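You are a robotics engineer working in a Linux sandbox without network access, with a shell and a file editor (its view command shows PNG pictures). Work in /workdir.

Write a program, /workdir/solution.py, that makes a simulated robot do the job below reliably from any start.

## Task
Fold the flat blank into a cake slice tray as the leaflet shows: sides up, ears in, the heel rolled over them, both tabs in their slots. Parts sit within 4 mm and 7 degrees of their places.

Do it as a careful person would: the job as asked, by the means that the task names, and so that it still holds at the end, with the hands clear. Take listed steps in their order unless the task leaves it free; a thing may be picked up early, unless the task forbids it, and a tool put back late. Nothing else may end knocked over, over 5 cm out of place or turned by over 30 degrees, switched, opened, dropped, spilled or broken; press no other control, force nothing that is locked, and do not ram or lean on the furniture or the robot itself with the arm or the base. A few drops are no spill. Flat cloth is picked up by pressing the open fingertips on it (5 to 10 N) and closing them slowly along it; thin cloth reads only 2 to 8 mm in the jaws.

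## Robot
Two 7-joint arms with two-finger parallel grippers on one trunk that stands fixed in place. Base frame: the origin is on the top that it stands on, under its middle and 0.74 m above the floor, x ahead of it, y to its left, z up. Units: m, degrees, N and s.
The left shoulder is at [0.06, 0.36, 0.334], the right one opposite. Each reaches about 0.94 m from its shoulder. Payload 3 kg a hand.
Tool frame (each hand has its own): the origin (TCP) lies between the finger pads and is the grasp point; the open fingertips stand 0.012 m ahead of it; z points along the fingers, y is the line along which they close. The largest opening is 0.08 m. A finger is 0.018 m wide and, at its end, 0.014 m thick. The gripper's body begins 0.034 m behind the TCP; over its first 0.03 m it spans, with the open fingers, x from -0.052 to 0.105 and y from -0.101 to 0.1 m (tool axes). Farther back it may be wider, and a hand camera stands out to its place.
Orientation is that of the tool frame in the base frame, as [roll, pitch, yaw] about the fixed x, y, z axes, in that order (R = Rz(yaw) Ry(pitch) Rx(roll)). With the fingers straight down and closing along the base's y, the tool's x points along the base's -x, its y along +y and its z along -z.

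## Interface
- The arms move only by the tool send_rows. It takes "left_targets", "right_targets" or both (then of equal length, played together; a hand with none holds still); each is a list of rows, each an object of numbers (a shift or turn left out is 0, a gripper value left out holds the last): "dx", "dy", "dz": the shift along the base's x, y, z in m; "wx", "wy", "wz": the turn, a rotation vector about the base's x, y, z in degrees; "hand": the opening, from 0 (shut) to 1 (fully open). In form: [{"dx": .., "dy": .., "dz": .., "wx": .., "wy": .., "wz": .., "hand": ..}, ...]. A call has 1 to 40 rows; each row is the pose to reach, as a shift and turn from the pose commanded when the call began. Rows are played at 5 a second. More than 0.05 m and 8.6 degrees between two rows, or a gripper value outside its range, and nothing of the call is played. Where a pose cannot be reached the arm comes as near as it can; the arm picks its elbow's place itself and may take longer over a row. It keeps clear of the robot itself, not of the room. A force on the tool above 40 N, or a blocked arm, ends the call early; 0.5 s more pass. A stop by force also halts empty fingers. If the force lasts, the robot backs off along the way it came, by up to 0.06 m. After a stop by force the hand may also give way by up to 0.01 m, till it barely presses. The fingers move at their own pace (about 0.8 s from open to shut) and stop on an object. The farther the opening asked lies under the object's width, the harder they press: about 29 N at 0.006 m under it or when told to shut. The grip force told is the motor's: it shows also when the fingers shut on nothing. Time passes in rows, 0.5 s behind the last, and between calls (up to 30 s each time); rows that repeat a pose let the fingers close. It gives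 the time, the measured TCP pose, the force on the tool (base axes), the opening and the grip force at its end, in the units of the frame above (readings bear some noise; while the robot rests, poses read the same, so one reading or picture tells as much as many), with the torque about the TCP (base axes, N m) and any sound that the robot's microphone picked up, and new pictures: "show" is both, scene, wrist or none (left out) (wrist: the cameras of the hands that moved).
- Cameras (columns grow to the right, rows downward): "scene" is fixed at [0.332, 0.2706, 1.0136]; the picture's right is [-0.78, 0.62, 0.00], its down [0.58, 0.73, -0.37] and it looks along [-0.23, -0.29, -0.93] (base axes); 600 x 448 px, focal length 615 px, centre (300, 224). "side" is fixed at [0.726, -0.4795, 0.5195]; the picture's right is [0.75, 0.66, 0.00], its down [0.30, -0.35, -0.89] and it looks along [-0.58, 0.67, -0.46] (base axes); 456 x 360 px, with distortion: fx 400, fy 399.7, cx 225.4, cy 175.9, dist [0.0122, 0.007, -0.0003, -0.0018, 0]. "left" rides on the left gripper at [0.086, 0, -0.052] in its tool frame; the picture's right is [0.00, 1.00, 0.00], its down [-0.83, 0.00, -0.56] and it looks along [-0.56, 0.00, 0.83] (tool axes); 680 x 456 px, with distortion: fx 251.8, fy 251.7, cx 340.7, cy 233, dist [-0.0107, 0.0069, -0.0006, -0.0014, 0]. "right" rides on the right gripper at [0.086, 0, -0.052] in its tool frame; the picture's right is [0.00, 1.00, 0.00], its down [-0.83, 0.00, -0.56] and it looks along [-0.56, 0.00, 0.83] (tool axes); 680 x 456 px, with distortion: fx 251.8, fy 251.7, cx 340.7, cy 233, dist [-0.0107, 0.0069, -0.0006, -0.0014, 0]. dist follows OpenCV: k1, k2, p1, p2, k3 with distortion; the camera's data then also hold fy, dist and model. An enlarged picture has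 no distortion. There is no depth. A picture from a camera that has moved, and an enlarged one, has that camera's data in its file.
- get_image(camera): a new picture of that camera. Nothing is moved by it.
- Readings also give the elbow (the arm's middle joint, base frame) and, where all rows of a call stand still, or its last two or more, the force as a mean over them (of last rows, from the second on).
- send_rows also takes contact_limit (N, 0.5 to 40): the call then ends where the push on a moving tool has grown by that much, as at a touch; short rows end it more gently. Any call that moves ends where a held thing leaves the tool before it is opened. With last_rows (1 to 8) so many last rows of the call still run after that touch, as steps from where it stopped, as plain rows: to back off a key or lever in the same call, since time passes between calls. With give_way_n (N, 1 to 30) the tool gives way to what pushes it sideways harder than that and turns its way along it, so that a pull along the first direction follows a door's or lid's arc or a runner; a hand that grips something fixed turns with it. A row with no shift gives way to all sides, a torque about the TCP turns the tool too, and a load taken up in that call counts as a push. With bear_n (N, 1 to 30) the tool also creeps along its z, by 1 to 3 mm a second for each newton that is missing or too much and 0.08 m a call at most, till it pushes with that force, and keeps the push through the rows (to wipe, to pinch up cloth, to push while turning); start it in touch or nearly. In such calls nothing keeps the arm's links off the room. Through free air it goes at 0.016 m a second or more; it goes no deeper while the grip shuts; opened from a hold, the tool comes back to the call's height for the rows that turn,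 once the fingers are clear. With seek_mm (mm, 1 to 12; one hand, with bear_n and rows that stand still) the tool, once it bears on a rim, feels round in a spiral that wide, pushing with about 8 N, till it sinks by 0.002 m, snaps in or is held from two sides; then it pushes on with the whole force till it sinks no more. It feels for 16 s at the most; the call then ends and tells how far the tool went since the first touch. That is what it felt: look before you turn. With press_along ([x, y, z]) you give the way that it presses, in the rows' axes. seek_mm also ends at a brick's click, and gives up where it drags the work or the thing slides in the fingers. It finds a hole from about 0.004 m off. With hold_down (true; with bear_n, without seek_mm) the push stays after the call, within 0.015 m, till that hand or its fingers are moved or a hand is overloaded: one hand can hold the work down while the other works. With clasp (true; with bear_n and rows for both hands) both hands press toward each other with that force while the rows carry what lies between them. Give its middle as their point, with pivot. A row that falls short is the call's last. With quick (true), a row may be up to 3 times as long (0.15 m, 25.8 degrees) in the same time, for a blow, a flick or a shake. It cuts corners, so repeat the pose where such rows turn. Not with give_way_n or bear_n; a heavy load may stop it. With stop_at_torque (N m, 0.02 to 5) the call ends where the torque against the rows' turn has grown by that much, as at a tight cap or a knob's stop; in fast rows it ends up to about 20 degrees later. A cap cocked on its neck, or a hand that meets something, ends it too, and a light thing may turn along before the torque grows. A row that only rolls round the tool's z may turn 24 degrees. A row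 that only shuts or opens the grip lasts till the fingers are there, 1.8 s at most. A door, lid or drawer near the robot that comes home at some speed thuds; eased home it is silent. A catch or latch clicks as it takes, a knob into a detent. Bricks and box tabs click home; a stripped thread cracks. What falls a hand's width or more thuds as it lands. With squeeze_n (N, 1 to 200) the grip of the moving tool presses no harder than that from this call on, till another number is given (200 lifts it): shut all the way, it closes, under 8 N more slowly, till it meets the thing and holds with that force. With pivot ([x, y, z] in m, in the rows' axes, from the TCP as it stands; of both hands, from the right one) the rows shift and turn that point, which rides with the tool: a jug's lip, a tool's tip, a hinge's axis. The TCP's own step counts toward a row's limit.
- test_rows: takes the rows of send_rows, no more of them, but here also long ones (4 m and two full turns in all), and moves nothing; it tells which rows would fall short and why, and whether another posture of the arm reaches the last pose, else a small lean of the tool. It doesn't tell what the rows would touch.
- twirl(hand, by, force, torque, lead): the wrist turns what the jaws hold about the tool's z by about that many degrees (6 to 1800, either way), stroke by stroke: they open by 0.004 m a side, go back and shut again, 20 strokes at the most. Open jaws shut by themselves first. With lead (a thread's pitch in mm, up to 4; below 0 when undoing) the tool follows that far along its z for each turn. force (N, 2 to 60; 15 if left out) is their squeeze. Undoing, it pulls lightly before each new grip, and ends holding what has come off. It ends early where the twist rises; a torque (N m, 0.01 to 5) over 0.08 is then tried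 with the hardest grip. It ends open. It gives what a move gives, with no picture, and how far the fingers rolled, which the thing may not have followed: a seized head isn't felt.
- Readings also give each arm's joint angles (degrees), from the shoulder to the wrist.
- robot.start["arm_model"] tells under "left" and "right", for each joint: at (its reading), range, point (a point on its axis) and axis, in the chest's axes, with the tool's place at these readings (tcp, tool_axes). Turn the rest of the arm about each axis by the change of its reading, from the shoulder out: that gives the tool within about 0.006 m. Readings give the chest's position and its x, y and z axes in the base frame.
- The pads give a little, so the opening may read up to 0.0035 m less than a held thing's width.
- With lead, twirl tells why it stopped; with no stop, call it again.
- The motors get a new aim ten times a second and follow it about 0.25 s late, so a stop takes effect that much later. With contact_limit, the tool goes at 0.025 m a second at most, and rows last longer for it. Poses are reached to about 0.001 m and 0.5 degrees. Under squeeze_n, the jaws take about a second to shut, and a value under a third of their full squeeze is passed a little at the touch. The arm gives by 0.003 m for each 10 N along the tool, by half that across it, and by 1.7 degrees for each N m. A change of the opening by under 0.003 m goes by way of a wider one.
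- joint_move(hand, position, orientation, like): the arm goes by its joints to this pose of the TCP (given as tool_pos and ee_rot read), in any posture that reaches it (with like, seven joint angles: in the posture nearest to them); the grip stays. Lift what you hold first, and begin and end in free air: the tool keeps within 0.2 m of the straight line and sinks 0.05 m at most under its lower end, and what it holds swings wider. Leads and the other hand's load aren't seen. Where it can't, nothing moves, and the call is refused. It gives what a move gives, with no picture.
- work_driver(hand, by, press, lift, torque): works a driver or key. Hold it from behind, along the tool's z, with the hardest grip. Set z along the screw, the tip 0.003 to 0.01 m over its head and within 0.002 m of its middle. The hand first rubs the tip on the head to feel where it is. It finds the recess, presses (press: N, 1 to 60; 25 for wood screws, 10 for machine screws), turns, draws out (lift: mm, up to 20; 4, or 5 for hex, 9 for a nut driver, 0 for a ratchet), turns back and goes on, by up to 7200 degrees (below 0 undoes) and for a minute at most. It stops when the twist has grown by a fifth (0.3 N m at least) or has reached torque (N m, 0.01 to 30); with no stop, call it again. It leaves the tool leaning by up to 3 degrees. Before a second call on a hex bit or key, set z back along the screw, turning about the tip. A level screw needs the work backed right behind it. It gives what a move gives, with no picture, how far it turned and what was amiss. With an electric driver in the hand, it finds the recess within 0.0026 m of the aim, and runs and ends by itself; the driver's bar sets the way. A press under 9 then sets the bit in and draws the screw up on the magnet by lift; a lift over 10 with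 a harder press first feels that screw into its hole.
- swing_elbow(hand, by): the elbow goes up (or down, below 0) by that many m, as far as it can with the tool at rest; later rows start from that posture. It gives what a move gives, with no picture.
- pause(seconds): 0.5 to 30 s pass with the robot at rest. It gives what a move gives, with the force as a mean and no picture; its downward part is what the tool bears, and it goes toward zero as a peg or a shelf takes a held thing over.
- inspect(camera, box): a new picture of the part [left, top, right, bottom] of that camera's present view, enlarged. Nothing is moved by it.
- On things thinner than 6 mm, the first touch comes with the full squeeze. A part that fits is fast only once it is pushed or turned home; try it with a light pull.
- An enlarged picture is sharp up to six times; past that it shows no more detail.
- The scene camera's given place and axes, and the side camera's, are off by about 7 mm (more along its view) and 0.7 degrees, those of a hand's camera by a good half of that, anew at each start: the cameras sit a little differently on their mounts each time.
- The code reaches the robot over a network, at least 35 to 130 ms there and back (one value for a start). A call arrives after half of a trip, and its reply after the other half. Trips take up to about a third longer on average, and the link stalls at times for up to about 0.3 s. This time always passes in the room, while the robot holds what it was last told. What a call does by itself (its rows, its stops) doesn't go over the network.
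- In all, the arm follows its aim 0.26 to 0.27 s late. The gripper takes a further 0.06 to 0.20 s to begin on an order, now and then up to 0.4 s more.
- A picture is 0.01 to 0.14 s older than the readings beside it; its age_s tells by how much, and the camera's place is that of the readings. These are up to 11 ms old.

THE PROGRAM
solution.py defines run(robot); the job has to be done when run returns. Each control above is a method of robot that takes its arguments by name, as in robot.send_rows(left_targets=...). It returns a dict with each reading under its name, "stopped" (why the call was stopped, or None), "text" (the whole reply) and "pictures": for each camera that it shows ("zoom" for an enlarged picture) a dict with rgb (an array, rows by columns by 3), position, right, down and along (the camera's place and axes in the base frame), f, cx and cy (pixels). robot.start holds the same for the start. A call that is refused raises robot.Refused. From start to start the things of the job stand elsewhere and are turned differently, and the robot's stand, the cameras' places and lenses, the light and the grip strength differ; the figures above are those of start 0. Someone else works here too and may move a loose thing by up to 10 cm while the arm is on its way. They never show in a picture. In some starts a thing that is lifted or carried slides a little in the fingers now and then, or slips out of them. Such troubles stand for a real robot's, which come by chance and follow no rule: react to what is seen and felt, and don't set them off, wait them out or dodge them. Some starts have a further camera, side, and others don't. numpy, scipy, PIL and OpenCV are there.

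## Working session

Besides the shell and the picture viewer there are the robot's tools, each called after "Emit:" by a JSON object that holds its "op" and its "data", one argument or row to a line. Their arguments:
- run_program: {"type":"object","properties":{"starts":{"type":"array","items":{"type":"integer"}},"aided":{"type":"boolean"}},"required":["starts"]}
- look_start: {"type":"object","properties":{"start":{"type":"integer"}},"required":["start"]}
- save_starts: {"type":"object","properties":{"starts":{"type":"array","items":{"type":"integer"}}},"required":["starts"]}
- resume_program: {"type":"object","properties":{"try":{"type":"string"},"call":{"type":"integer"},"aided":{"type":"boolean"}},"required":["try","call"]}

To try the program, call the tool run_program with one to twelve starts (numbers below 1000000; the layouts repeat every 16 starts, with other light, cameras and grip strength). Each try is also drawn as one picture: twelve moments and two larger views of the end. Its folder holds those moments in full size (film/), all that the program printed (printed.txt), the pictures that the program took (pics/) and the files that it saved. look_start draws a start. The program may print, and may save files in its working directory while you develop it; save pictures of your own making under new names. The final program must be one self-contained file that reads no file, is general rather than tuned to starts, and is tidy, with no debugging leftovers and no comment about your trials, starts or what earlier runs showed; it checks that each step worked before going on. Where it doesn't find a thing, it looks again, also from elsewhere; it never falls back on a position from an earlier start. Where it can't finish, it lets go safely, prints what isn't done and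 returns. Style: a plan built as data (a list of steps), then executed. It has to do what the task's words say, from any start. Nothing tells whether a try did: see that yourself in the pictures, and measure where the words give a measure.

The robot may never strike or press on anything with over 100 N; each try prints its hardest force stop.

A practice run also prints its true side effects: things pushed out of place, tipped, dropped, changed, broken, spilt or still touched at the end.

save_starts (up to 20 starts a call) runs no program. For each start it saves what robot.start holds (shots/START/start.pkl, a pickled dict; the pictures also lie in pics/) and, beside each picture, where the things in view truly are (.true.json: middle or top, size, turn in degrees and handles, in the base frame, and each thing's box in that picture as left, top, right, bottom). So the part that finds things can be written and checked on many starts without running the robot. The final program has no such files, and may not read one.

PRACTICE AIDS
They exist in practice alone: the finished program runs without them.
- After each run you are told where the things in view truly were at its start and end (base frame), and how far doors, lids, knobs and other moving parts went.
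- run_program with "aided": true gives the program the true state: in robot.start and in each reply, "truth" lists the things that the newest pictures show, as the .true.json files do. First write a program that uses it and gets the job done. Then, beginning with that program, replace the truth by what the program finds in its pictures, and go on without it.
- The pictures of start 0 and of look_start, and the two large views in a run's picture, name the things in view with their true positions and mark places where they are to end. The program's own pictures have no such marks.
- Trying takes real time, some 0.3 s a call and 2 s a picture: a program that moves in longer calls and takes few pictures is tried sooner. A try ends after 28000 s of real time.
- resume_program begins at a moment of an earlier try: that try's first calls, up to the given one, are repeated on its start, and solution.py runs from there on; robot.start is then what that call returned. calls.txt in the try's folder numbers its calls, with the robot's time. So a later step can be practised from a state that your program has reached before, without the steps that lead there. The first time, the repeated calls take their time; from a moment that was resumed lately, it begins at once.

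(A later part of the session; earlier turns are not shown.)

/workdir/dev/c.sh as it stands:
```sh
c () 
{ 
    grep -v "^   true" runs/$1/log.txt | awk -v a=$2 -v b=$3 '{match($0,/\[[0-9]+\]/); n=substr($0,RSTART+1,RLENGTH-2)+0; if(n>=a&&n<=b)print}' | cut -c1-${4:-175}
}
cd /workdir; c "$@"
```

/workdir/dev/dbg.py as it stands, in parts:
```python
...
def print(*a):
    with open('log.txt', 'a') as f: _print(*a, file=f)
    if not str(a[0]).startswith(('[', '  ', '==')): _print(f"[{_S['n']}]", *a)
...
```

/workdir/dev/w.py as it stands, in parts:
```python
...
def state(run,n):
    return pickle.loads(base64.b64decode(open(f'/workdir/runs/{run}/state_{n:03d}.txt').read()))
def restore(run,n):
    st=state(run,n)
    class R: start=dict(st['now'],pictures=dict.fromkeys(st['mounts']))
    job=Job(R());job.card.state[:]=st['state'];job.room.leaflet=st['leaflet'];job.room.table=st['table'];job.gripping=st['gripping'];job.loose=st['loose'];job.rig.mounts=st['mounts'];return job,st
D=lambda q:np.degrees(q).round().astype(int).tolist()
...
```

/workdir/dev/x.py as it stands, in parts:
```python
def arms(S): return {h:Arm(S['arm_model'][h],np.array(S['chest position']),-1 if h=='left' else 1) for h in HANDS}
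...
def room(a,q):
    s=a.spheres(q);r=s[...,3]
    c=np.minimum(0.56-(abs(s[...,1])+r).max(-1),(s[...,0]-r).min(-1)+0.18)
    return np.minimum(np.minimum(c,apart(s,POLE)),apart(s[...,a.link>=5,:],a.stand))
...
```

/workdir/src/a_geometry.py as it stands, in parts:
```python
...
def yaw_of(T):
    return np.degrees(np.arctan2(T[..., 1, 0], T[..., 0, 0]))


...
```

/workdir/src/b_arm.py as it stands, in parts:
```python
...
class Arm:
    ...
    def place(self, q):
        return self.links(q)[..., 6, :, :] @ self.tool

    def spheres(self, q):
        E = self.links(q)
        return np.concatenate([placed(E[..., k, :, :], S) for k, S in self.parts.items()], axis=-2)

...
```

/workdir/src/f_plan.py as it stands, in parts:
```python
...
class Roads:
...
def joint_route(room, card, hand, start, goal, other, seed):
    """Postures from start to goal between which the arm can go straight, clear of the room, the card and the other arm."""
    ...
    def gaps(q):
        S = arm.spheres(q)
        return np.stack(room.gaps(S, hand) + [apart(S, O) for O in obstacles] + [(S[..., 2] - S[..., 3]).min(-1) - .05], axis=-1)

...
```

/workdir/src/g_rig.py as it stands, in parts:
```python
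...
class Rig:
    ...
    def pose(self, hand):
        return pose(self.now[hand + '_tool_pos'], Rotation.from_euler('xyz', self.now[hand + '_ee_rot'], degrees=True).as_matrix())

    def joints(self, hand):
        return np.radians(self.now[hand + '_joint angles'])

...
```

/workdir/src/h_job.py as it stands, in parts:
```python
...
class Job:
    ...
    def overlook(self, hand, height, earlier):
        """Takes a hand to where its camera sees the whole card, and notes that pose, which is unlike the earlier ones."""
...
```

Emit:
{"op": "run_program", "data": {
  "starts": [2,3,9,10],
  "aided": true
}}

```text
start 2: the program ran to its end; ended at 44 s after 27 calls; force stops 1, the hardest at 40 N; side effects: none; picture: runs/068_start2/film.png
truly, at the start (base frame, m): cake slice blank middle [0.086, -0.157, 0.001], turned -87.0 degrees; leaflet middle [0.376, -0.102, 0.133], turned -85.0 degrees
truly, at the end (base frame, m): cake slice blank middle [0.086, -0.157, 0.001], turned -87.0 degrees; leaflet middle [0.376, -0.102, 0.133], turned -85.0 degrees; cake slice blank left side middle [0.094, -0.099, 0.001], turned to -0.0 degrees (shut 90.0, open 0.0); cake slice blank right side middle [0.1, -0.214, 0.001], turned to -0.0 degrees (shut 90.0, open 0.0); cake slice blank left ear middle [-0.016, -0.072, 0.001], turned to -0.0 degrees (shut 107.0, open 0.0); cake slice blank heel wall middle [-0.031, -0.163, 0.001], turned to -0.0 degrees (shut 90.0, open 0.0)
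truly, parts that move: cake slice blank left side turns from 90 (shut) to 0 (open) degrees: -0 at the start, -0 to -0 on the way, -0 at the end; cake slice blank right side turns from 90 (shut) to 0 (open) degrees: -0 at the start, -0 to -0 on the way, -0 at the end; cake slice blank left ear turns from 107 (shut) to 0 (open) degrees: -0 at the start, -0 to -0 on the way, -0 at the end; cake slice blank heel wall turns from 90 (shut) to 0 (open) degrees: -0 at the start, -0 to -0 on the way, -0 at the end; cake slice blank right ear turns from 107 (shut) to 0 (open) degrees: -0 at the start, -0 to -0 on the way, -0 at the end; cake slice blank wall top turns from 90 (shut) to 0 (open) degrees: -0 at the start, -0 to -0 on the way, -0 at the end; cake slice blank inner wall turns from 90 (shut) to 0 (open) degrees: -0 at the start, -0 to -0 on the way, -0 at the end
[17] measure the blank and the cameras: the right arm stopped (right hand): the force on the tool passed its limit at 40 N (the readings are from after the stop); the commanded pose is now the measured one
[27] measure the blank and the cameras: the blank was not where it was expected
[27] not done: measure the blank and the cameras; fold the left side up; fold the right side up; turn the left ear in; turn the right ear in; raise the heel wall; roll the heel over the ears; press the tabs into their slots; let go and see that the tray holds

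start 3: the program ran to its end; ended at 544 s after 252 calls; force stops 0; side effects: none; picture: runs/068_start3/film.png
truly, at the start (base frame, m): cake slice blank middle [0.17, -0.032, 0.001], turned 68.0 degrees; leaflet middle [0.504, 0.01, 0.133], turned -89.0 degrees; cake slice blank inner wall middle [0.338, -0.098, 0.001], turned to -0.0 degrees (shut 90.0, open 0.0); cake slice blank left ear middle [0.228, -0.152, 0.001], turned to -0.0 degrees (shut 107.0, open 0.0); cake slice blank wall top middle [0.31, -0.087, 0.001], turned to -0.0 degrees (shut 90.0, open 0.0); cake slice blank right ear middle [0.295, 0.016, 0.001], turned to -0.0 degrees (shut 107.0, open 0.0); cake slice blank heel wall middle [0.28, -0.075, 0.001], turned to -0.0 degrees (shut 90.0, open 0.0); letter y block middle [0.15, -0.49, 0.012], turned 93.0 degrees
truly, at the end (base frame, m): cake slice blank middle [0.313, 0.13, 0.001], turned 10.0 degrees; cake slice blank wall top middle [0.327, 0.046, 0.061], turned to 88.2 degrees (shut 90.0, open 0.0); cake slice blank heel wall middle [0.327, 0.044, 0.031], turned to 89.7 degrees (shut 90.0, open 0.0); cake slice blank inner wall middle [0.326, 0.049, 0.033], turned to 91.0 degrees (shut 90.0, open 0.0); cake slice blank left ear middle [0.294, 0.041, 0.03], turned to 106.9 degrees (shut 107.0, open 0.0); cake slice blank right ear middle [0.36, 0.052, 0.03], turned to 106.9 degrees (shut 107.0, open 0.0); cake slice blank left side middle [0.284, 0.127, 0.031], turned to 89.4 degrees (shut 90.0, open 0.0); cake slice blank right side middle [0.341, 0.137, 0.031], turned to 89.3 degrees (shut 90.0, open 0.0); leaflet middle [0.504, 0.01, 0.133], turned -89.0 degrees
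truly, parts that move: cake slice blank inner wall turns from 90 (shut) to 0 (open) degrees: -0 at the start, -0 to 104.8 on the way, 91 at the end; cake slice blank left ear turns from 107 (shut) to 0 (open) degrees: -0 at the start, -0 to 107.4 on the way, 106.9 at the end; cake slice blank wall top turns from 90 (shut) to 0 (open) degrees: -0 at the start, -0 to 107.1 on the way, 88.2 at the end; cake slice blank right ear turns from 107 (shut) to 0 (open) degrees: -0 at the start, -0 to 107.4 on the way, 106.9 at the end; cake slice blank heel wall turns from 90 (shut) to 0 (open) degrees: -0 at the start, -0.1 to 90.5 on the way, 89.7 at the end; cake slice blank left side turns from 90 (shut) to 0 (open) degrees: -0 at the start, -0 to 118.9 on the way, 89.4 at the end; cake slice blank right side turns from 90 (shut) to 0 (open) degrees: -0 at the start, -0 to 116.7 on the way, 89.3 at the end
[161] raise the heel wall: the card is not where the hands expect it
[252] the tray is folded

start 9: the program ran to its end; ended at 618 s after 329 calls; force stops 0; side effects: none; picture: runs/068_start9/film.png
truly, at the start (base frame, m): cake slice blank middle [0.228, -0.094, 0.001], turned 35.0 degrees; leaflet middle [0.492, -0.094, 0.133], turned -97.0 degrees; cake slice blank inner wall middle [0.331, -0.242, 0.001], turned to -0.0 degrees (shut 90.0, open 0.0); cake slice blank wall top middle [0.314, -0.217, 0.001], turned to -0.0 degrees (shut 90.0, open 0.0); cake slice blank heel wall middle [0.295, -0.19, 0.001], turned to -0.0 degrees (shut 90.0, open 0.0); cake slice blank left ear middle [0.21, -0.226, 0.001], turned to -0.0 degrees (shut 107.0, open 0.0); cake slice blank right ear middle [0.359, -0.123, 0.001], turned to -0.0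 degrees (shut 107.0, open 0.0); cake slice blank right side middle [0.27, -0.052, 0.001], turned to -0.0 degrees (shut 90.0, open 0.0); cake slice blank left side middle [0.175, -0.118, 0.001], turned to -0.0 degrees (shut 90.0, open 0.0)
truly, at the end (base frame, m): cake slice blank middle [0.379, 0.156, 0.001], turned -30.0 degrees; cake slice blank wall top middle [0.336, 0.083, 0.061], turned to 87.4 degrees (shut 90.0, open 0.0); cake slice blank heel wall middle [0.335, 0.081, 0.031], turned to 90.1 degrees (shut 90.0, open 0.0); cake slice blank inner wall middle [0.337, 0.085, 0.033], turned to 91.9 degrees (shut 90.0, open 0.0); cake slice blank left ear middle [0.306, 0.1, 0.031], turned to 106.9 degrees (shut 107.0, open 0.0); cake slice blank right ear middle [0.365, 0.066, 0.031], turned to 106.9 degrees (shut 107.0, open 0.0); cake slice blank right side middle [0.406, 0.142, 0.031], turned to 87.9 degrees (shut 90.0, open 0.0); cake slice blank left side middle [0.354, 0.173, 0.031], turned to 87.8 degrees (shut 90.0, open 0.0); leaflet middle [0.492, -0.094, 0.133], turned -97.0 degrees
truly, parts that move: cake slice blank inner wall turns from 90 (shut) to 0 (open) degrees: -0 at the start, -0 to 103.9 on the way, 91.9 at the end; cake slice blank wall top turns from 90 (shut) to 0 (open) degrees: -0 at the start, -0.1 to 103.1 on the way, 87.4 at the end; cake slice blank heel wall turns from 90 (shut) to 0 (open) degrees: -0 at the start, -0.2 to 90.9 on the way, 90.1 at the end; cake slice blank left ear turns from 107 (shut) to 0 (open) degrees: -0 at the start, -0 to 107.5 on the way, 106.9 at the end; cake slice blank right ear turns from 107 (shut) to 0 (open) degrees: -0 at the start, -0 to 107.2 on the way, 106.9 at the end; cake slice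 blank right side turns from 90 (shut) to 0 (open) degrees: -0 at the start, -0 to 119 on the way, 87.9 at the end; cake slice blank left side turns from 90 (shut) to 0 (open) degrees: -0 at the start, -0 to 117.7 on the way, 87.8 at the end
[187] turn the right ear in: the ear does not stay in
[258] press the tabs into their slots: the inner wall does not lie against the heel wall (gap 0.0000 m)
[329] the tray is folded

start 10: the program ran to its end; ended at 464 s after 223 calls; force stops 0; side effects: none; picture: runs/068_start10/film.png
truly, at the start (base frame, m): cake slice blank middle [0.233, 0.068, 0.001], turned -151.0 degrees; cake slice blank left side middle [0.289, 0.086, 0.001], turned to -0.0 degrees (shut 90.0, open 0.0); cake slice blank left ear middle [0.266, 0.197, 0.001], turned to -0.0 degrees (shut 107.0, open 0.0); letter k block middle [0.23, 0.58, 0.012], turned 98.0 degrees; cake slice blank right side middle [0.188, 0.031, 0.001], turned to -0.0 degrees (shut 90.0, open 0.0)
truly, at the end (base frame, m): cake slice blank middle [0.277, 0.208, 0.001], turned -22.0 degrees; cake slice blank wall top middle [0.246, 0.129, 0.061], turned to 87.6 degrees (shut 90.0, open 0.0); cake slice blank heel wall middle [0.245, 0.127, 0.031], turned to 90.2 degrees (shut 90.0, open 0.0); cake slice blank inner wall middle [0.247, 0.132, 0.033], turned to 91.7 degrees (shut 90.0, open 0.0); cake slice blank right ear middle [0.278, 0.117, 0.031], turned to 106.9 degrees (shut 107.0, open 0.0); cake slice blank right side middle [0.306, 0.198, 0.031], turned to 87.9 degrees (shut 90.0, open 0.0); cake slice blank left ear middle [0.214, 0.142, 0.031], turned to 106.9 degrees (shut 107.0, open 0.0); cake slice blank left side middle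 [0.25, 0.221, 0.031], turned to 87.5 degrees (shut 90.0, open 0.0); letter y block middle [0.15, 0.59, 0.012], turned -87.0 degrees; letter b block middle [0.22, 0.65, 0.012], turned 84.0 degrees; letter e block middle [0.14, 0.66, 0.012], turned 100.0 degrees; leaflet middle [-0.195, 0.062, 0.133], turned 88.0 degrees
truly, parts that move: cake slice blank left side turns from 90 (shut) to 0 (open) degrees: -0 at the start, -0 to 117 on the way, 87.5 at the end; cake slice blank left ear turns from 107 (shut) to 0 (open) degrees: -0 at the start, -0 to 107.1 on the way, 106.9 at the end; cake slice blank right side turns from 90 (shut) to 0 (open) degrees: -0 at the start, -0 to 117.9 on the way, 87.9 at the end; cake slice blank heel wall turns from 90 (shut) to 0 (open) degrees: -0 at the start, -0.1 to 90.8 on the way, 90.2 at the end; cake slice blank wall top turns from 90 (shut) to 0 (open) degrees: -0 at the start, -0 to 105.1 on the way, 87.6 at the end; cake slice blank inner wall turns from 90 (shut) to 0 (open) degrees: -0 at the start, -0 to 106 on the way, 91.7 at the end; cake slice blank right ear turns from 107 (shut) to 0 (open) degrees: -0 at the start, -0 to 107.2 on the way, 106.9 at the end
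[223] the tray is folded
```

```bash
cd /workdir; tar czf dev/keep/src_068.tgz src; cut -c1-260 runs/068_start2/log.txt | head -50
```

```text
== [0] find the blank and the leaflet t 7
  [1] send l n2 p 278.9 -80.4 320.0 F -0.5 -0.4 0.1 g 80.1/0
[3] leaflet [ 0.285 -0.115] 4 score 0.71
[3] find_card [ 0.005 -0.16   2.   ] score 0.93
[3] find_card [ 0.005 -0.16   2.   ] score 0.93
== [3] measure the blank and the cameras t 19
  [4] join l n0 p 364.3 39.3 302.1 F -0.1 -0.1 0.9 g 80.1/0 q [68, 2, -9, 120, -8, 57, 14] dq 8
  [5] join l n0 p 245.8 44.1 263.8 F 0.7 0.4 -0.2 g 80.1/0 q [105, -6, -35, 134, -13, 48, -20] dq 4
  [6] join l n0 p 108.1 86.6 190.0 F 0.4 0.4 1.0 g 80.1/0 q [139, -13, -57, 148, -17, 40, -54] dq 4
[7] find_card [-0.001 -0.163  2.667] score 0.94
  [8] join l n0 p 246.5 3.7 120.0 F 1.3 0.5 0.5 g 80.1/0 q [98, 19, -27, 129, 15, 35, -150] dq 2
  [10] join l n0 p 216.6 24.0 137.2 F 0.5 0.6 -0.5 g 80.1/0 q [104, 13, -31, 135, 11, 34, -70] dq 1
  [11] join l n0 p 185.8 47.3 150.3 F 0.1 0.4 -0.6 g 80.1/0 q [109, 6, -33, 140, 6, 35, 11] dq 0
  [13] join l n0 p 298.0 103.6 232.0 F 0.7 0.3 -0.6 g 80.1/0 q [70, -6, -12, 140, 8, 48, 4] dq 2
  [14] join l n0 p 385.8 205.2 319.8 F 0.6 -0.6 0.0 g 80.1/0 q [36, -19, 4, 139, 11, 61, -2] dq 0
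  [15] join l n0 p 457.3 393.7 360.9 F 0.5 0.9 0.0 g 80.1/0 q [14, -26, 1, 138, 3, 73, -1] dq 0
  [16] join l n0 p 425.4 503.5 458.0 F 0.2 0.3 0.6 g 80.1/0 q [0, -40, 0, 135, 0, 85, 0] dq 0
  [17] join r n0 p 468.1 -229.0 321.1 F 0.2 0.1 0.8 g 79.9/0 q [-11, -25, 10, 144, 4, 57, -43] dq 52 STOP stopped (right hand): the force on the tool passed its limit at 40 N (the readings are from after the stop); the commanded pose is now the measured one TE
measure the blank and the cameras: the right arm stopped (right hand): the force on the tool passed its limit at 40 N (the readings are from after the stop); the commanded pose is now the measured one
[19] leaflet [ 0.285 -0.11 ] 4 score 0.96
[21] fit -0.0002 -0.1619 2.4 moved [1.04 0.642] -0.3 folds [0 0 0 0 0 0 0] agree 0.13 13 stray 0.00 doubt 1.9 4.0 0.8 | err 1.2 -1.3 -0.6 true [0 0 0 0 0 0 0]
[21] fit -0.0012 -0.1626 2.7 moved [0. 0.] 0.0 folds [0 0 0 0 0 0 0] agree 0.00 0 stray 1.00 doubt 10.0 10.0 4.0 | err 0.1 -1.5 -0.3 true [0 0 0 0 0 0 0]
[21] find_card [ 0.01  -0.2   18.667] score 0.00
[21] fit 0.0097 -0.1997 18.7 moved [0. 0.] 0.0 folds [0 0 0 0 0 0 0] agree 0.00 0 stray 1.00 doubt 10.0 10.0 4.0 | err 5.8 -15.0 15.7 true [0 0 0 0 0 0 0]
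[21] find_card [ 0.003 -0.171  5.333] score 0.23
[21] fit 0.0001 -0.1663 3.2 moved [-2.405 5.127] -2.1 folds [0 0 0 0 0 0 0] agree 0.12 11 stray 0.00 doubt 0.4 3.4 0.8 | err 1.3 -4.4 0.2 true [0 0 0 0 0 0 0]
[21] find_card [ 0.271 -0.011 22.667] score 0.35
[21] fit 0.2765 -0.0089 21.9 moved [6.024 0.118] -0.8 folds [0 0 0 0 0 0 0] agree 0.23 17 stray 0.22 doubt 2.0 1.0 0.6 | err 280.8 166.3 18.9 true [0 0 0 0 0 0 0]
[21] find_card [  0.398  -0.114 114.   ] score 0.35
[21] fit 0.3990 -0.1110 114.3 moved [ 2.919 -1.877] 0.3 folds [0 0 0 0 0 0 0] agree 0.26 13 stray 0.00 doubt 0.5 1.4 0.2 | err 283.2 111.0 111.3 true [0 0 0 0 0 0 0]
== [21] measure the blank and the cameras t 60
  [22] join l n0 p 212.9 -106.3 324.4 F -0.4 -0.7 0.5 g 80.1/0 q [3, -25, 31, 140, 8, 63, 27] dq 0
  [23] join l n0 p 126.6 116.1 190.2 F 0.2 0.4 0.4 g 80.1/0 q [4, -12, 63, 147, 17, 40, 54] dq 1
[24] find_card [ 0.001 -0.155  1.333] score 0.40
  [25] send l n6 p 125.2 116.0 320.0 F -1.1 -0.0 0.2 g 80.1/0
[27] leaflet [ 0.285 -0.11 ] 4 score 0.95
[27] find_card [ 0.005 -0.16   2.   ] score 0.78
[27] find_card [ 0.005 -0.16   2.   ] score 0.78
measure the blank and the cameras: the blank was not where it was expected
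not done: measure the blank and the cameras; fold the left side up; fold the right side up; turn the left ear in; turn the right ear in; raise the heel wall; roll the heel over the ears; press the tabs into their slots; let go and see that the tray holds
```

View /workdir/runs/068_start2/film.png

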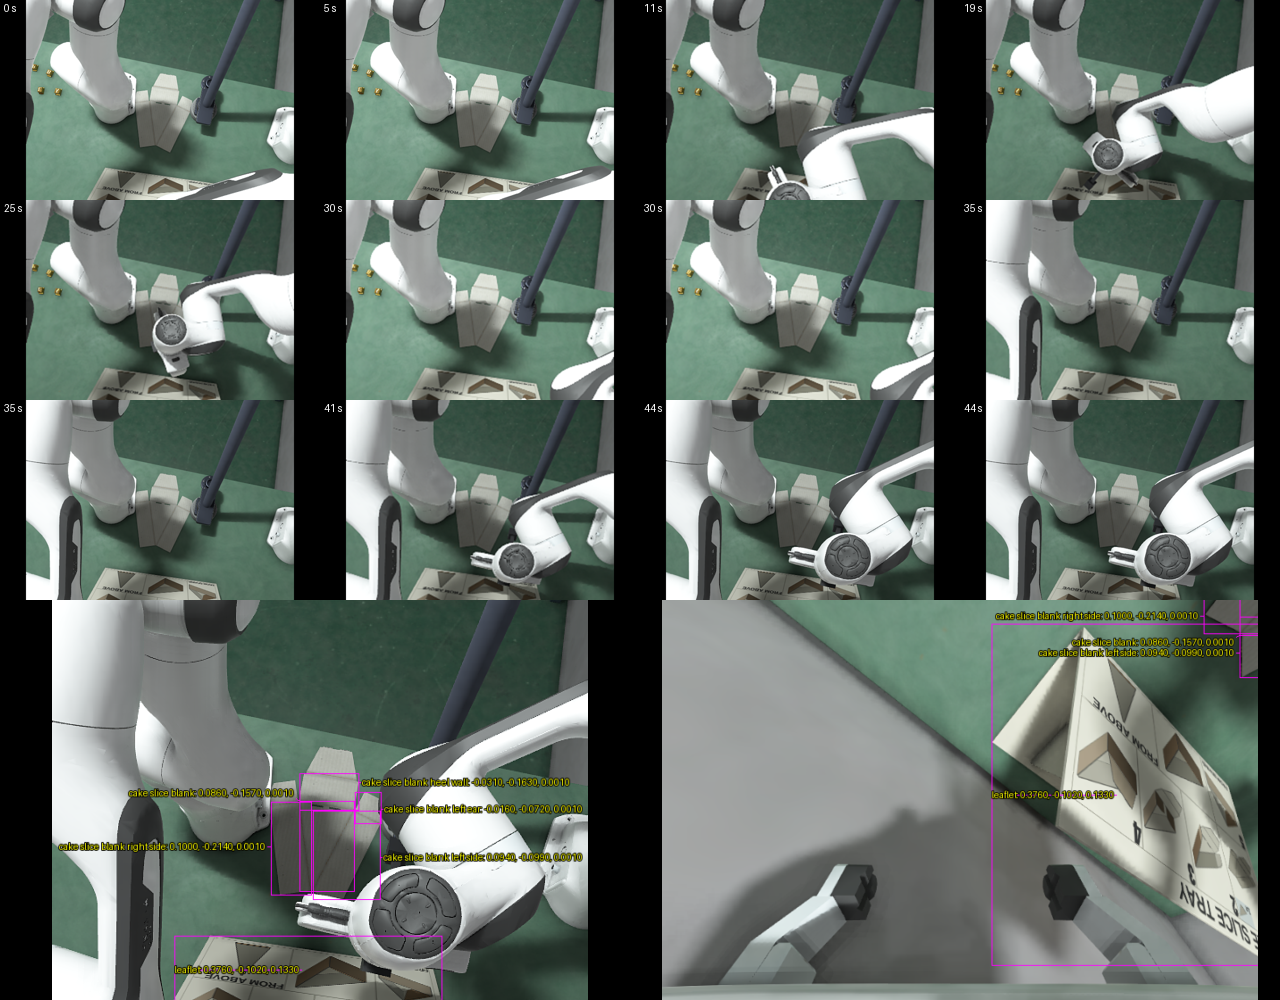

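```bash
cd /workdir; grep "\[17\]" runs/068_start2/log.txt | cut -c200-700; cat > /tmp/w2.py <<'EOF'
exec(open('/workdir/dev/w.py').read())
job,st=restore('068_start2',3);room=job.room;arm=job.rig.arms['right']
print(room.table,D(job.rig.joints('right')),job.rig.pose('right')[:3,3],yaw_of(job.rig.pose('right')))
job.rig.now['left_joint angles']=np.degrees(job.rig.arms['left'].parked)
job.card.state[:3]=-.001,-.163,2.667
def tu(hand,track):
    way=joint_route(room,job.card,hand,job.rig.joints(hand),track[0],job.rig.joints('left'),0)
    print([D(q) for q in way])
    for q in np.linspace(way[0],way[1],12):
        S=arm.spheres(q);print(D(q),arm.place(q)[:3,3],(np.array(room.gaps(S,hand))*1000).round(),'maxx',(S[:,0]+S[:,3]).max().round(3),'miny',(S[4:,1]-S[4:,3]).min().round(3))
job.take_up=tu
job.overlook('right',.19,[])
q=np.radians([-11, -25, 10, 144, 4, 57, -43]);S=arm.spheres(q);print('stop',(S[:,0]+S[:,3]).max().round(3),S[(S[:,0]+S[:,3]).argmax()],(S[4:,1]-S[4:,3]).min().round(3))
EOF
python3 /tmp/w2.py; sed -n 14,19p runs/068_start2/calls.txt
```

```text
fter the stop); the commanded pose is now the measured one TEXT ['stopped (right hand): the force on the tool passed its limit at 40 N (the readings are from after the stop); the commanded pose is now the measured one']
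[-0.04, np.float64(0.49251205451974583)] [-22, -24, 0, 142, 0, 62, -22] [ 0.44  -0.512  0.341] -180.0
[[-22, -24, 0, 142, 0, 62, -22], [15, -25, 30, 148, 14, 47, -95], [35, -25, 46, 159, 27, 42, -153]]
[-22, -24, 0, 142, 0, 62, -22] [ 0.44  -0.513  0.341] [ 150. -118.  238.] maxx 0.496 miny -0.618
[-19, -25, 3, 143, 1, 61, -29] [ 0.457 -0.471  0.339] [118. -74. 236.] maxx 0.511 miny -0.574
[-15, -25, 6, 144, 3, 59, -35] [ 0.468 -0.428  0.337] [ 86. -26. 233.] maxx 0.523 miny -0.526
[-12, -25, 8, 144, 4, 58, -42] [ 0.475 -0.384  0.335] [ 61. -23. 230.] maxx 0.543 miny -0.473
[-9, -25, 11, 145, 5, 57, -49] [ 0.477 -0.339  0.332] [ 51. -37. 227.] maxx 0.557 miny -0.45
[-5, -25, 14, 145, 7, 55, -55] [ 0.475 -0.295  0.328] [ 47. -44. 225.] maxx 0.564 miny -0.449
[-2, -25, 16, 146, 8, 54, -62] [ 0.467 -0.251  0.325] [ 42. -43. 222.] maxx 0.563 miny -0.448
[1, -25, 19, 146, 9, 52, -69] [ 0.455 -0.209  0.321] [ 39. -34. 220.] maxx 0.554 miny -0.446
[5, -25, 22, 147, 11, 51, -75] [ 0.439 -0.168  0.317] [ 36. -18. 220.] maxx 0.538 miny -0.444
[8, -25, 25, 147, 12, 50, -82] [ 0.419 -0.129  0.312] [ 33.   6. 219.] maxx 0.514 miny -0.441
[11, -25, 27, 148, 13, 48, -89] [ 0.395 -0.093  0.307] [ 31.  37. 218.] maxx 0.483 miny -0.439
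[15, -25, 30, 148, 14, 47, -95] [ 0.367 -0.059  0.302] [ 33.  56. 212.] maxx 0.446 miny -0.444
stop 0.55 [ 0.527 -0.428  0.398  0.023] -0.451
14 29.7 s joint_move
15 31.2 s joint_move
16 32.6 s joint_move
17 34.8 s joint_move
18 34.8 s get_image
19 34.9 s get_image
```

```bash
cd /workdir; dev/c.sh 068_start3 146 163 230 | awk '!/ fit /||!s[$1]++'; echo; dev/c.sh 068_start9 168 206 230 | awk '!/ fit /||!s[$1]++'
```

```text
[147] fit 0.2454 -0.1063 58.1 moved [0.004 2.839] -1.2 folds [94 90 91 90 0 0 0] agree 0.49 67 stray 0.00 doubt 0.2 0.3 0.1 | err 0.0 -1.8 0.1 true [92 90 87 87 0 0 0]
== [147] raise the heel wall t 659
[147] setup heel of 1: None t 659
[147] setup heel of 30133: ease 11 merit -1 [0.325 0.05 ] 100 tip left 90 way 0 [[73, 12, -55, 152, -154, -23, 95], [110, 0, -60, 150, 0, 30, 40]] t 711
  [148] send l n1 p 164.6 4.9 14.4 F 0.5 -1.1 3.3 g 16.4/11
  [149] send l n24 p 295.2 128.4 14.5 F -0.2 0.8 3.0 g 16.4/11
[149] setup heel of 1: ease 11 merit -6 [0.325 0.051] 100 tip left 90 way 0 [[73, 12, -55, 152, -154, -23, 95], [110, 0, -60, 150, 0, 30, 40]] t 761
  [150] send l n5 p 165.1 5.0 14.6 F -0.4 -0.4 0.7 g 79.9/0
  [151] send l n1 p 164.4 5.3 18.6 F 0.4 -0.5 0.2 g 79.9/0
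  [152] send l n1 p 181.0 5.8 20.0 F -0.8 -0.5 -0.4 g 79.9/0
  [153] join l n0 p 169.8 -4.5 27.9 F -0.4 0.4 0.1 g 79.9/0 q [35, 11, -20, 170, -60, -6, -2] dq 4
  [154] join l n0 p 151.9 -21.2 43.1 F 0.0 0.1 -0.5 g 79.9/0 q [37, 10, -23, 167, -72, -7, 8] dq 1
  [155] join l n0 p 137.6 -6.8 80.8 F -0.3 -0.2 -0.6 g 79.9/0 q [62, 10, -46, 157, -119, -17, 58] dq 2
  [156] join l n0 p 200.0 0.2 90.3 F 0.3 -0.2 0.1 g 79.9/0 q [74, 12, -56, 152, -153, -23, 93] dq 2
  [157] join r n0 p -59.1 51.2 113.1 F -0.1 0.4 -1.2 g 80.0/0 q [101, 7, -56, 153, -98, -5, 41] dq 4
  [158] join r n0 p -56.2 -27.8 144.9 F -0.7 0.0 0.0 g 80.0/0 q [98, 3, -51, 151, -52, 13, 43] dq 10
  [159] join r n0 p -79.7 -0.4 140.2 F -0.5 0.5 -0.2 g 80.0/0 q [95, 0, -45, 150, 0, 30, 40] dq 15
[161] fit 0.3349 0.0257 93.3 moved [-26.621 -5.084] -6.6 folds [59 57 93 89 0 0 0] agree 1.22 115 stray 0.00 doubt 0.2 0.3 0.1 | err 1.0 -0.8 0.3 true [59 58 87 87 0 0 0]
[163] leaflet [0.408 0.007] 1 score 0.71

  [168] send l n1 p 166.6 -0.1 16.1 F 3.0 2.4 12.7 g 15.1/9
  [169] send l n1 p 166.6 -0.2 14.8 F 3.1 1.6 13.0 g 15.3/9
  [170] send l n1 p 166.0 -1.0 14.1 F 1.7 1.2 17.4 g 14.7/9
  [171] send l n1 p 166.0 -1.3 14.1 F 0.2 3.2 20.7 g 14.8/9
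[173] fit 0.3463 0.0908 60.7 moved [-0.207 -0.715] 1.1 folds [91 90 0 0 0 0 0] agree 0.49 60 stray 0.00 doubt 0.3 0.3 0.1 | err 0.9 2.7 0.7 true [91 91 0 0 0 1 0]
  [174] send r n6 p -64.0 81.9 42.3 F 0.5 0.2 -0.6 g 80.0/0
  [175] send r n39 p -74.9 37.4 41.0 F 0.0 -0.2 0.0 g 80.0/0
  [176] send r n2 p -74.1 37.5 91.1 F -0.5 0.4 -0.3 g 80.0/0
  [177] send r n2 p -61.1 -0.0 89.1 F -0.3 -0.2 0.4 g 80.0/0
[179] fit 0.3471 0.0900 60.8 moved [-0.319 -1.146] 0.1 folds [91 90 90 0 0 0 0] agree 0.40 54 stray 0.00 doubt 0.3 0.4 0.2 | err 0.1 2.6 0.8 true [91 91 87 0 0 1 0]
== [179] turn the right ear in t 760
[181] fit 0.3468 0.0897 60.6 moved [-0.396 0.068] -0.2 folds [91 90 90 0 0 0 0] agree 0.40 55 stray 0.01 doubt 0.3 0.4 0.2 | err -0.3 2.4 0.6 true [91 91 87 0 0 1 0]
  [182] send r n6 p -66.4 -81.8 42.3 F -0.2 -0.2 0.1 g 80.0/0
  [183] send r n39 p -72.2 -37.3 42.3 F -0.2 -0.2 -0.2 g 80.0/0
  [184] send r n2 p -72.3 -38.1 88.3 F 0.4 -0.3 0.1 g 80.0/0
  [185] send r n2 p -59.9 1.8 90.4 F 0.3 0.4 0.0 g 80.0/0
[187] fit 0.3423 0.0914 59.3 moved [-0.643 4.797] -1.4 folds [91 90 90 90 0 0 0] agree 0.31 49 stray 0.00 doubt 0.3 0.3 0.1 | err -0.2 3.4 1.3 true [91 91 87 88 0 1 0]
  [188] send l n1 p 167.4 -2.0 14.6 F 1.2 -0.8 0.9 g 14.5/10
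  [189] send l n5 p 167.4 -1.7 14.6 F -0.3 0.2 -0.8 g 79.9/0
  [190] send l n1 p 167.3 -1.8 18.9 F 0.6 -0.0 -0.4 g 79.9/0
  [191] send l n2 p 201.7 -2.4 18.6 F 0.7 -0.2 0.3 g 79.9/0
  [192] send l n3 p 201.0 -2.9 90.9 F 0.9 0.4 0.0 g 79.9/0
[194] leaflet [ 0.397 -0.083] -5 score 0.73
[196] fit 0.3391 0.0886 58.8 moved [-3.987 1.17 ] -0.5 folds [59 57 86 83 0 0 0] agree 0.92 94 stray 0.00 doubt 0.6 0.5 0.2 | err -0.5 1.4 0.8 true [58 59 87 88 0 1 0]
== [196] turn the right ear in t 807
[196] setup ears of 1: ease 20 merit 12 [0.339 0.089] 59 tip left 90 way 0 [[-14, 4, 27, 157, -6, 19, -102], [66, 12, -7, 144, 4, 24, 87]] t 807
[196] setup ears of 30133: ease 20 merit 12 [0.339 0.089] 59 tip left 90 way 0 [[-14, 4, 27, 157, -6, 19, -102], [66, 12, -7, 144, 4, 24, 87]] t 824
  [197] join l n0 p 200.3 -0.5 90.8 F -0.2 0.9 0.2 g 79.9/0 q [-17, 4, 30, 157, -7, 20, -102] dq 3
  [198] join r n0 p -59.7 -0.0 90.1 F 0.1 0.3 -0.5 g 80.0/0 q [62, 12, -4, 143, 2, 24, 87] dq 3
[200] fit 0.3388 0.0894 58.8 moved [0.558 0.583] -0.0 folds [59 57 88 88 0 0 0] agree 0.97 105 stray 0.00 doubt 0.2 0.4 0.2 | err 0.0 2.3 0.8 true [58 59 87 88 0 1 0]
  [201] send l n4 p 200.3 1.3 19.0 F -0.1 1.1 0.5 g 79.9/0
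  [202] send l n5 p 164.3 -0.9 18.9 F 0.7 -0.3 -0.3 g 79.9/0
  [203] send l n5 p 164.4 -0.8 19.2 F 0.5 0.2 0.4 g 17.5/8
  [204] send l n1 p 164.4 -1.1 19.0 F 0.0 2.1 8.7 g 17.5/9
  [205] send l n1 p 165.1 -1.7 17.4 F 1.2 -0.7 11.2 g 17.3/9
  [206] send l n1 p 165.4 -1.9 16.4 F 3.7 1.1 11.4 g 17.0/9
```

```bash
cd /workdir; dev/c.sh 068_start9 228 268 200 | awk '!/ fit /||!s[$1]++'
```

```text
[228] fit 0.3368 0.0909 58.4 moved [-0.137 2.275] -1.2 folds [70 73 87 90 0 0 0] agree 0.70 72 stray 0.06 doubt 0.2 0.5 0.2 | err 0.5 1.9 0.4 true [70 90 87 88 0 1 0]
  [229] send r n4 p -144.6 12.9 76.0 F -0.3 0.5 -0.3 g 0.0/24
  [230] send r n3 p -141.9 11.9 7.1 F -1.3 -0.5 0.4 g 0.0/25
  [231] send r n3 p -142.8 11.7 1.8 F 0.6 0.5 0.4 g 0.0/25
  [232] send r n1 p -142.8 11.5 0.8 F 0.3 0.2 0.1 g 0.0/25
  [233] send r n6 bear p -138.4 10.8 0.4 F -4.6 0.1 0.2 g 0.0/24
  [234] send r n22 bear p -132.9 11.3 29.1 F -2.4 -0.3 1.3 g 0.0/25
  [235] send r n22 bear p -111.2 10.8 53.5 F -3.2 1.1 1.5 g 0.0/25
  [236] send r n4 p -122.1 9.9 57.3 F 1.1 -0.4 -0.3 g 0.0/24
  [237] send r n4 p -145.2 13.0 50.8 F 0.4 0.3 0.4 g 0.0/25
[239] fit 0.3384 0.0918 58.1 moved [ 1.718 -1.981] -1.0 folds [68 86 88 90 1 11 6] agree 0.51 71 stray 0.00 doubt 0.4 0.4 0.2 | err 1.6 1.5 0.1 true [68 91 87 88 0 11 6]
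  [240] send r n4 p -145.3 11.5 6.7 F 0.0 0.1 0.2 g 0.0/24
  [241] send r n40 p -49.1 0.1 76.8 F -0.3 -0.7 0.1 g 13.9/0
  [242] send r n23 p -11.2 0.8 57.5 F -0.0 -0.1 -1.2 g 70.1/0
  [243] send l n1 p 161.9 -0.2 21.5 F -0.3 -0.9 -0.2 g 43.8/1
  [244] send l n5 p 161.9 -0.1 21.5 F -0.6 0.2 0.5 g 17.9/9
  [245] send l n5 p 161.9 -0.1 21.5 F -0.8 -0.4 1.1 g 21.6/1
  [246] send l n1 p 162.2 0.0 19.2 F -0.3 0.4 0.5 g 21.6/1
  [247] send l n1 p 161.8 -0.2 16.3 F -0.2 -0.5 0.6 g 21.6/1
  [248] send l n1 p 162.8 -0.1 14.5 F 0.3 1.0 5.6 g 21.5/0
  [249] send l n1 p 162.8 -0.5 14.3 F -0.1 1.3 15.9 g 21.5/0
  [250] send l n1 p 162.7 -0.6 14.2 F 0.9 0.4 15.7 g 21.5/0
  [251] send l n1 p 162.6 -0.6 14.2 F 0.1 0.9 15.1 g 21.5/1
  [252] send l n1 p 162.6 -1.1 14.1 F 0.3 1.7 18.0 g 21.5/1
[254] fit 0.3375 0.0923 58.3 moved [-0.102 1.007] 0.1 folds [ 86 86 106 106 64 76 19] agree 0.42 53 stray 0.04 doubt 0.7 0.6 0.2 | err 0.7 2.1 0.3 true [87 88 87 88 0 34 10]
== [254] roll the heel over the ears t 997
  [255] send r n1 p -9.8 0.1 56.2 F -0.5 1.1 -0.2 g 70.1/0
  [256] send r n21 p 5.5 -0.1 31.8 F 0.2 -0.3 -0.3 g 15.8/0
== [256] press the tabs into their slots t 1007
  [257] send r n1 p 3.5 -0.7 32.7 F 0.4 -0.7 0.3 g 15.8/0
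  [258] send r n12 p 0.8 1.0 34.0 F 0.1 0.9 -0.2 g 0.0/10
  [259] send r n5 p 0.6 0.4 140.2 F -0.0 -0.4 0.7 g 0.0/10
  [260] send l n1 p 162.8 -2.2 14.4 F -0.8 0.2 5.1 g 21.4/0
  [261] send l n5 p 162.7 -2.0 14.4 F 1.1 -0.4 0.3 g 79.7/0
  [262] send l n1 p 162.8 -1.8 19.0 F -0.3 0.5 0.3 g 79.7/0
  [263] send l n2 p 197.9 -1.3 19.0 F 0.8 0.2 -0.4 g 79.7/0
  [264] send l n3 p 198.3 -0.5 91.1 F 0.4 -0.3 0.4 g 79.7/0
[266] leaflet [ 0.397 -0.083] -5 score 0.76
[268] fit 0.3375 0.0893 58.0 moved [-2.515 -1.547] -0.3 folds [ 58 58 85 87 90 104 57] agree 0.92 106 stray 0.00 doubt 0.6 0.4 0.1 | err 0.4 0.3 1.0 true [58 59 87 88 0 34 10]
== [268] raise the heel wall t 1033
[268] setup heel of 1: ease 19 merit 10 [0.337 0.089] 58 tip left 90 way 0 [[-14, 4, 27, 157, -6, 20, -103], [67, 2, -9, 147, 1, 31, 90]] t 1033
```

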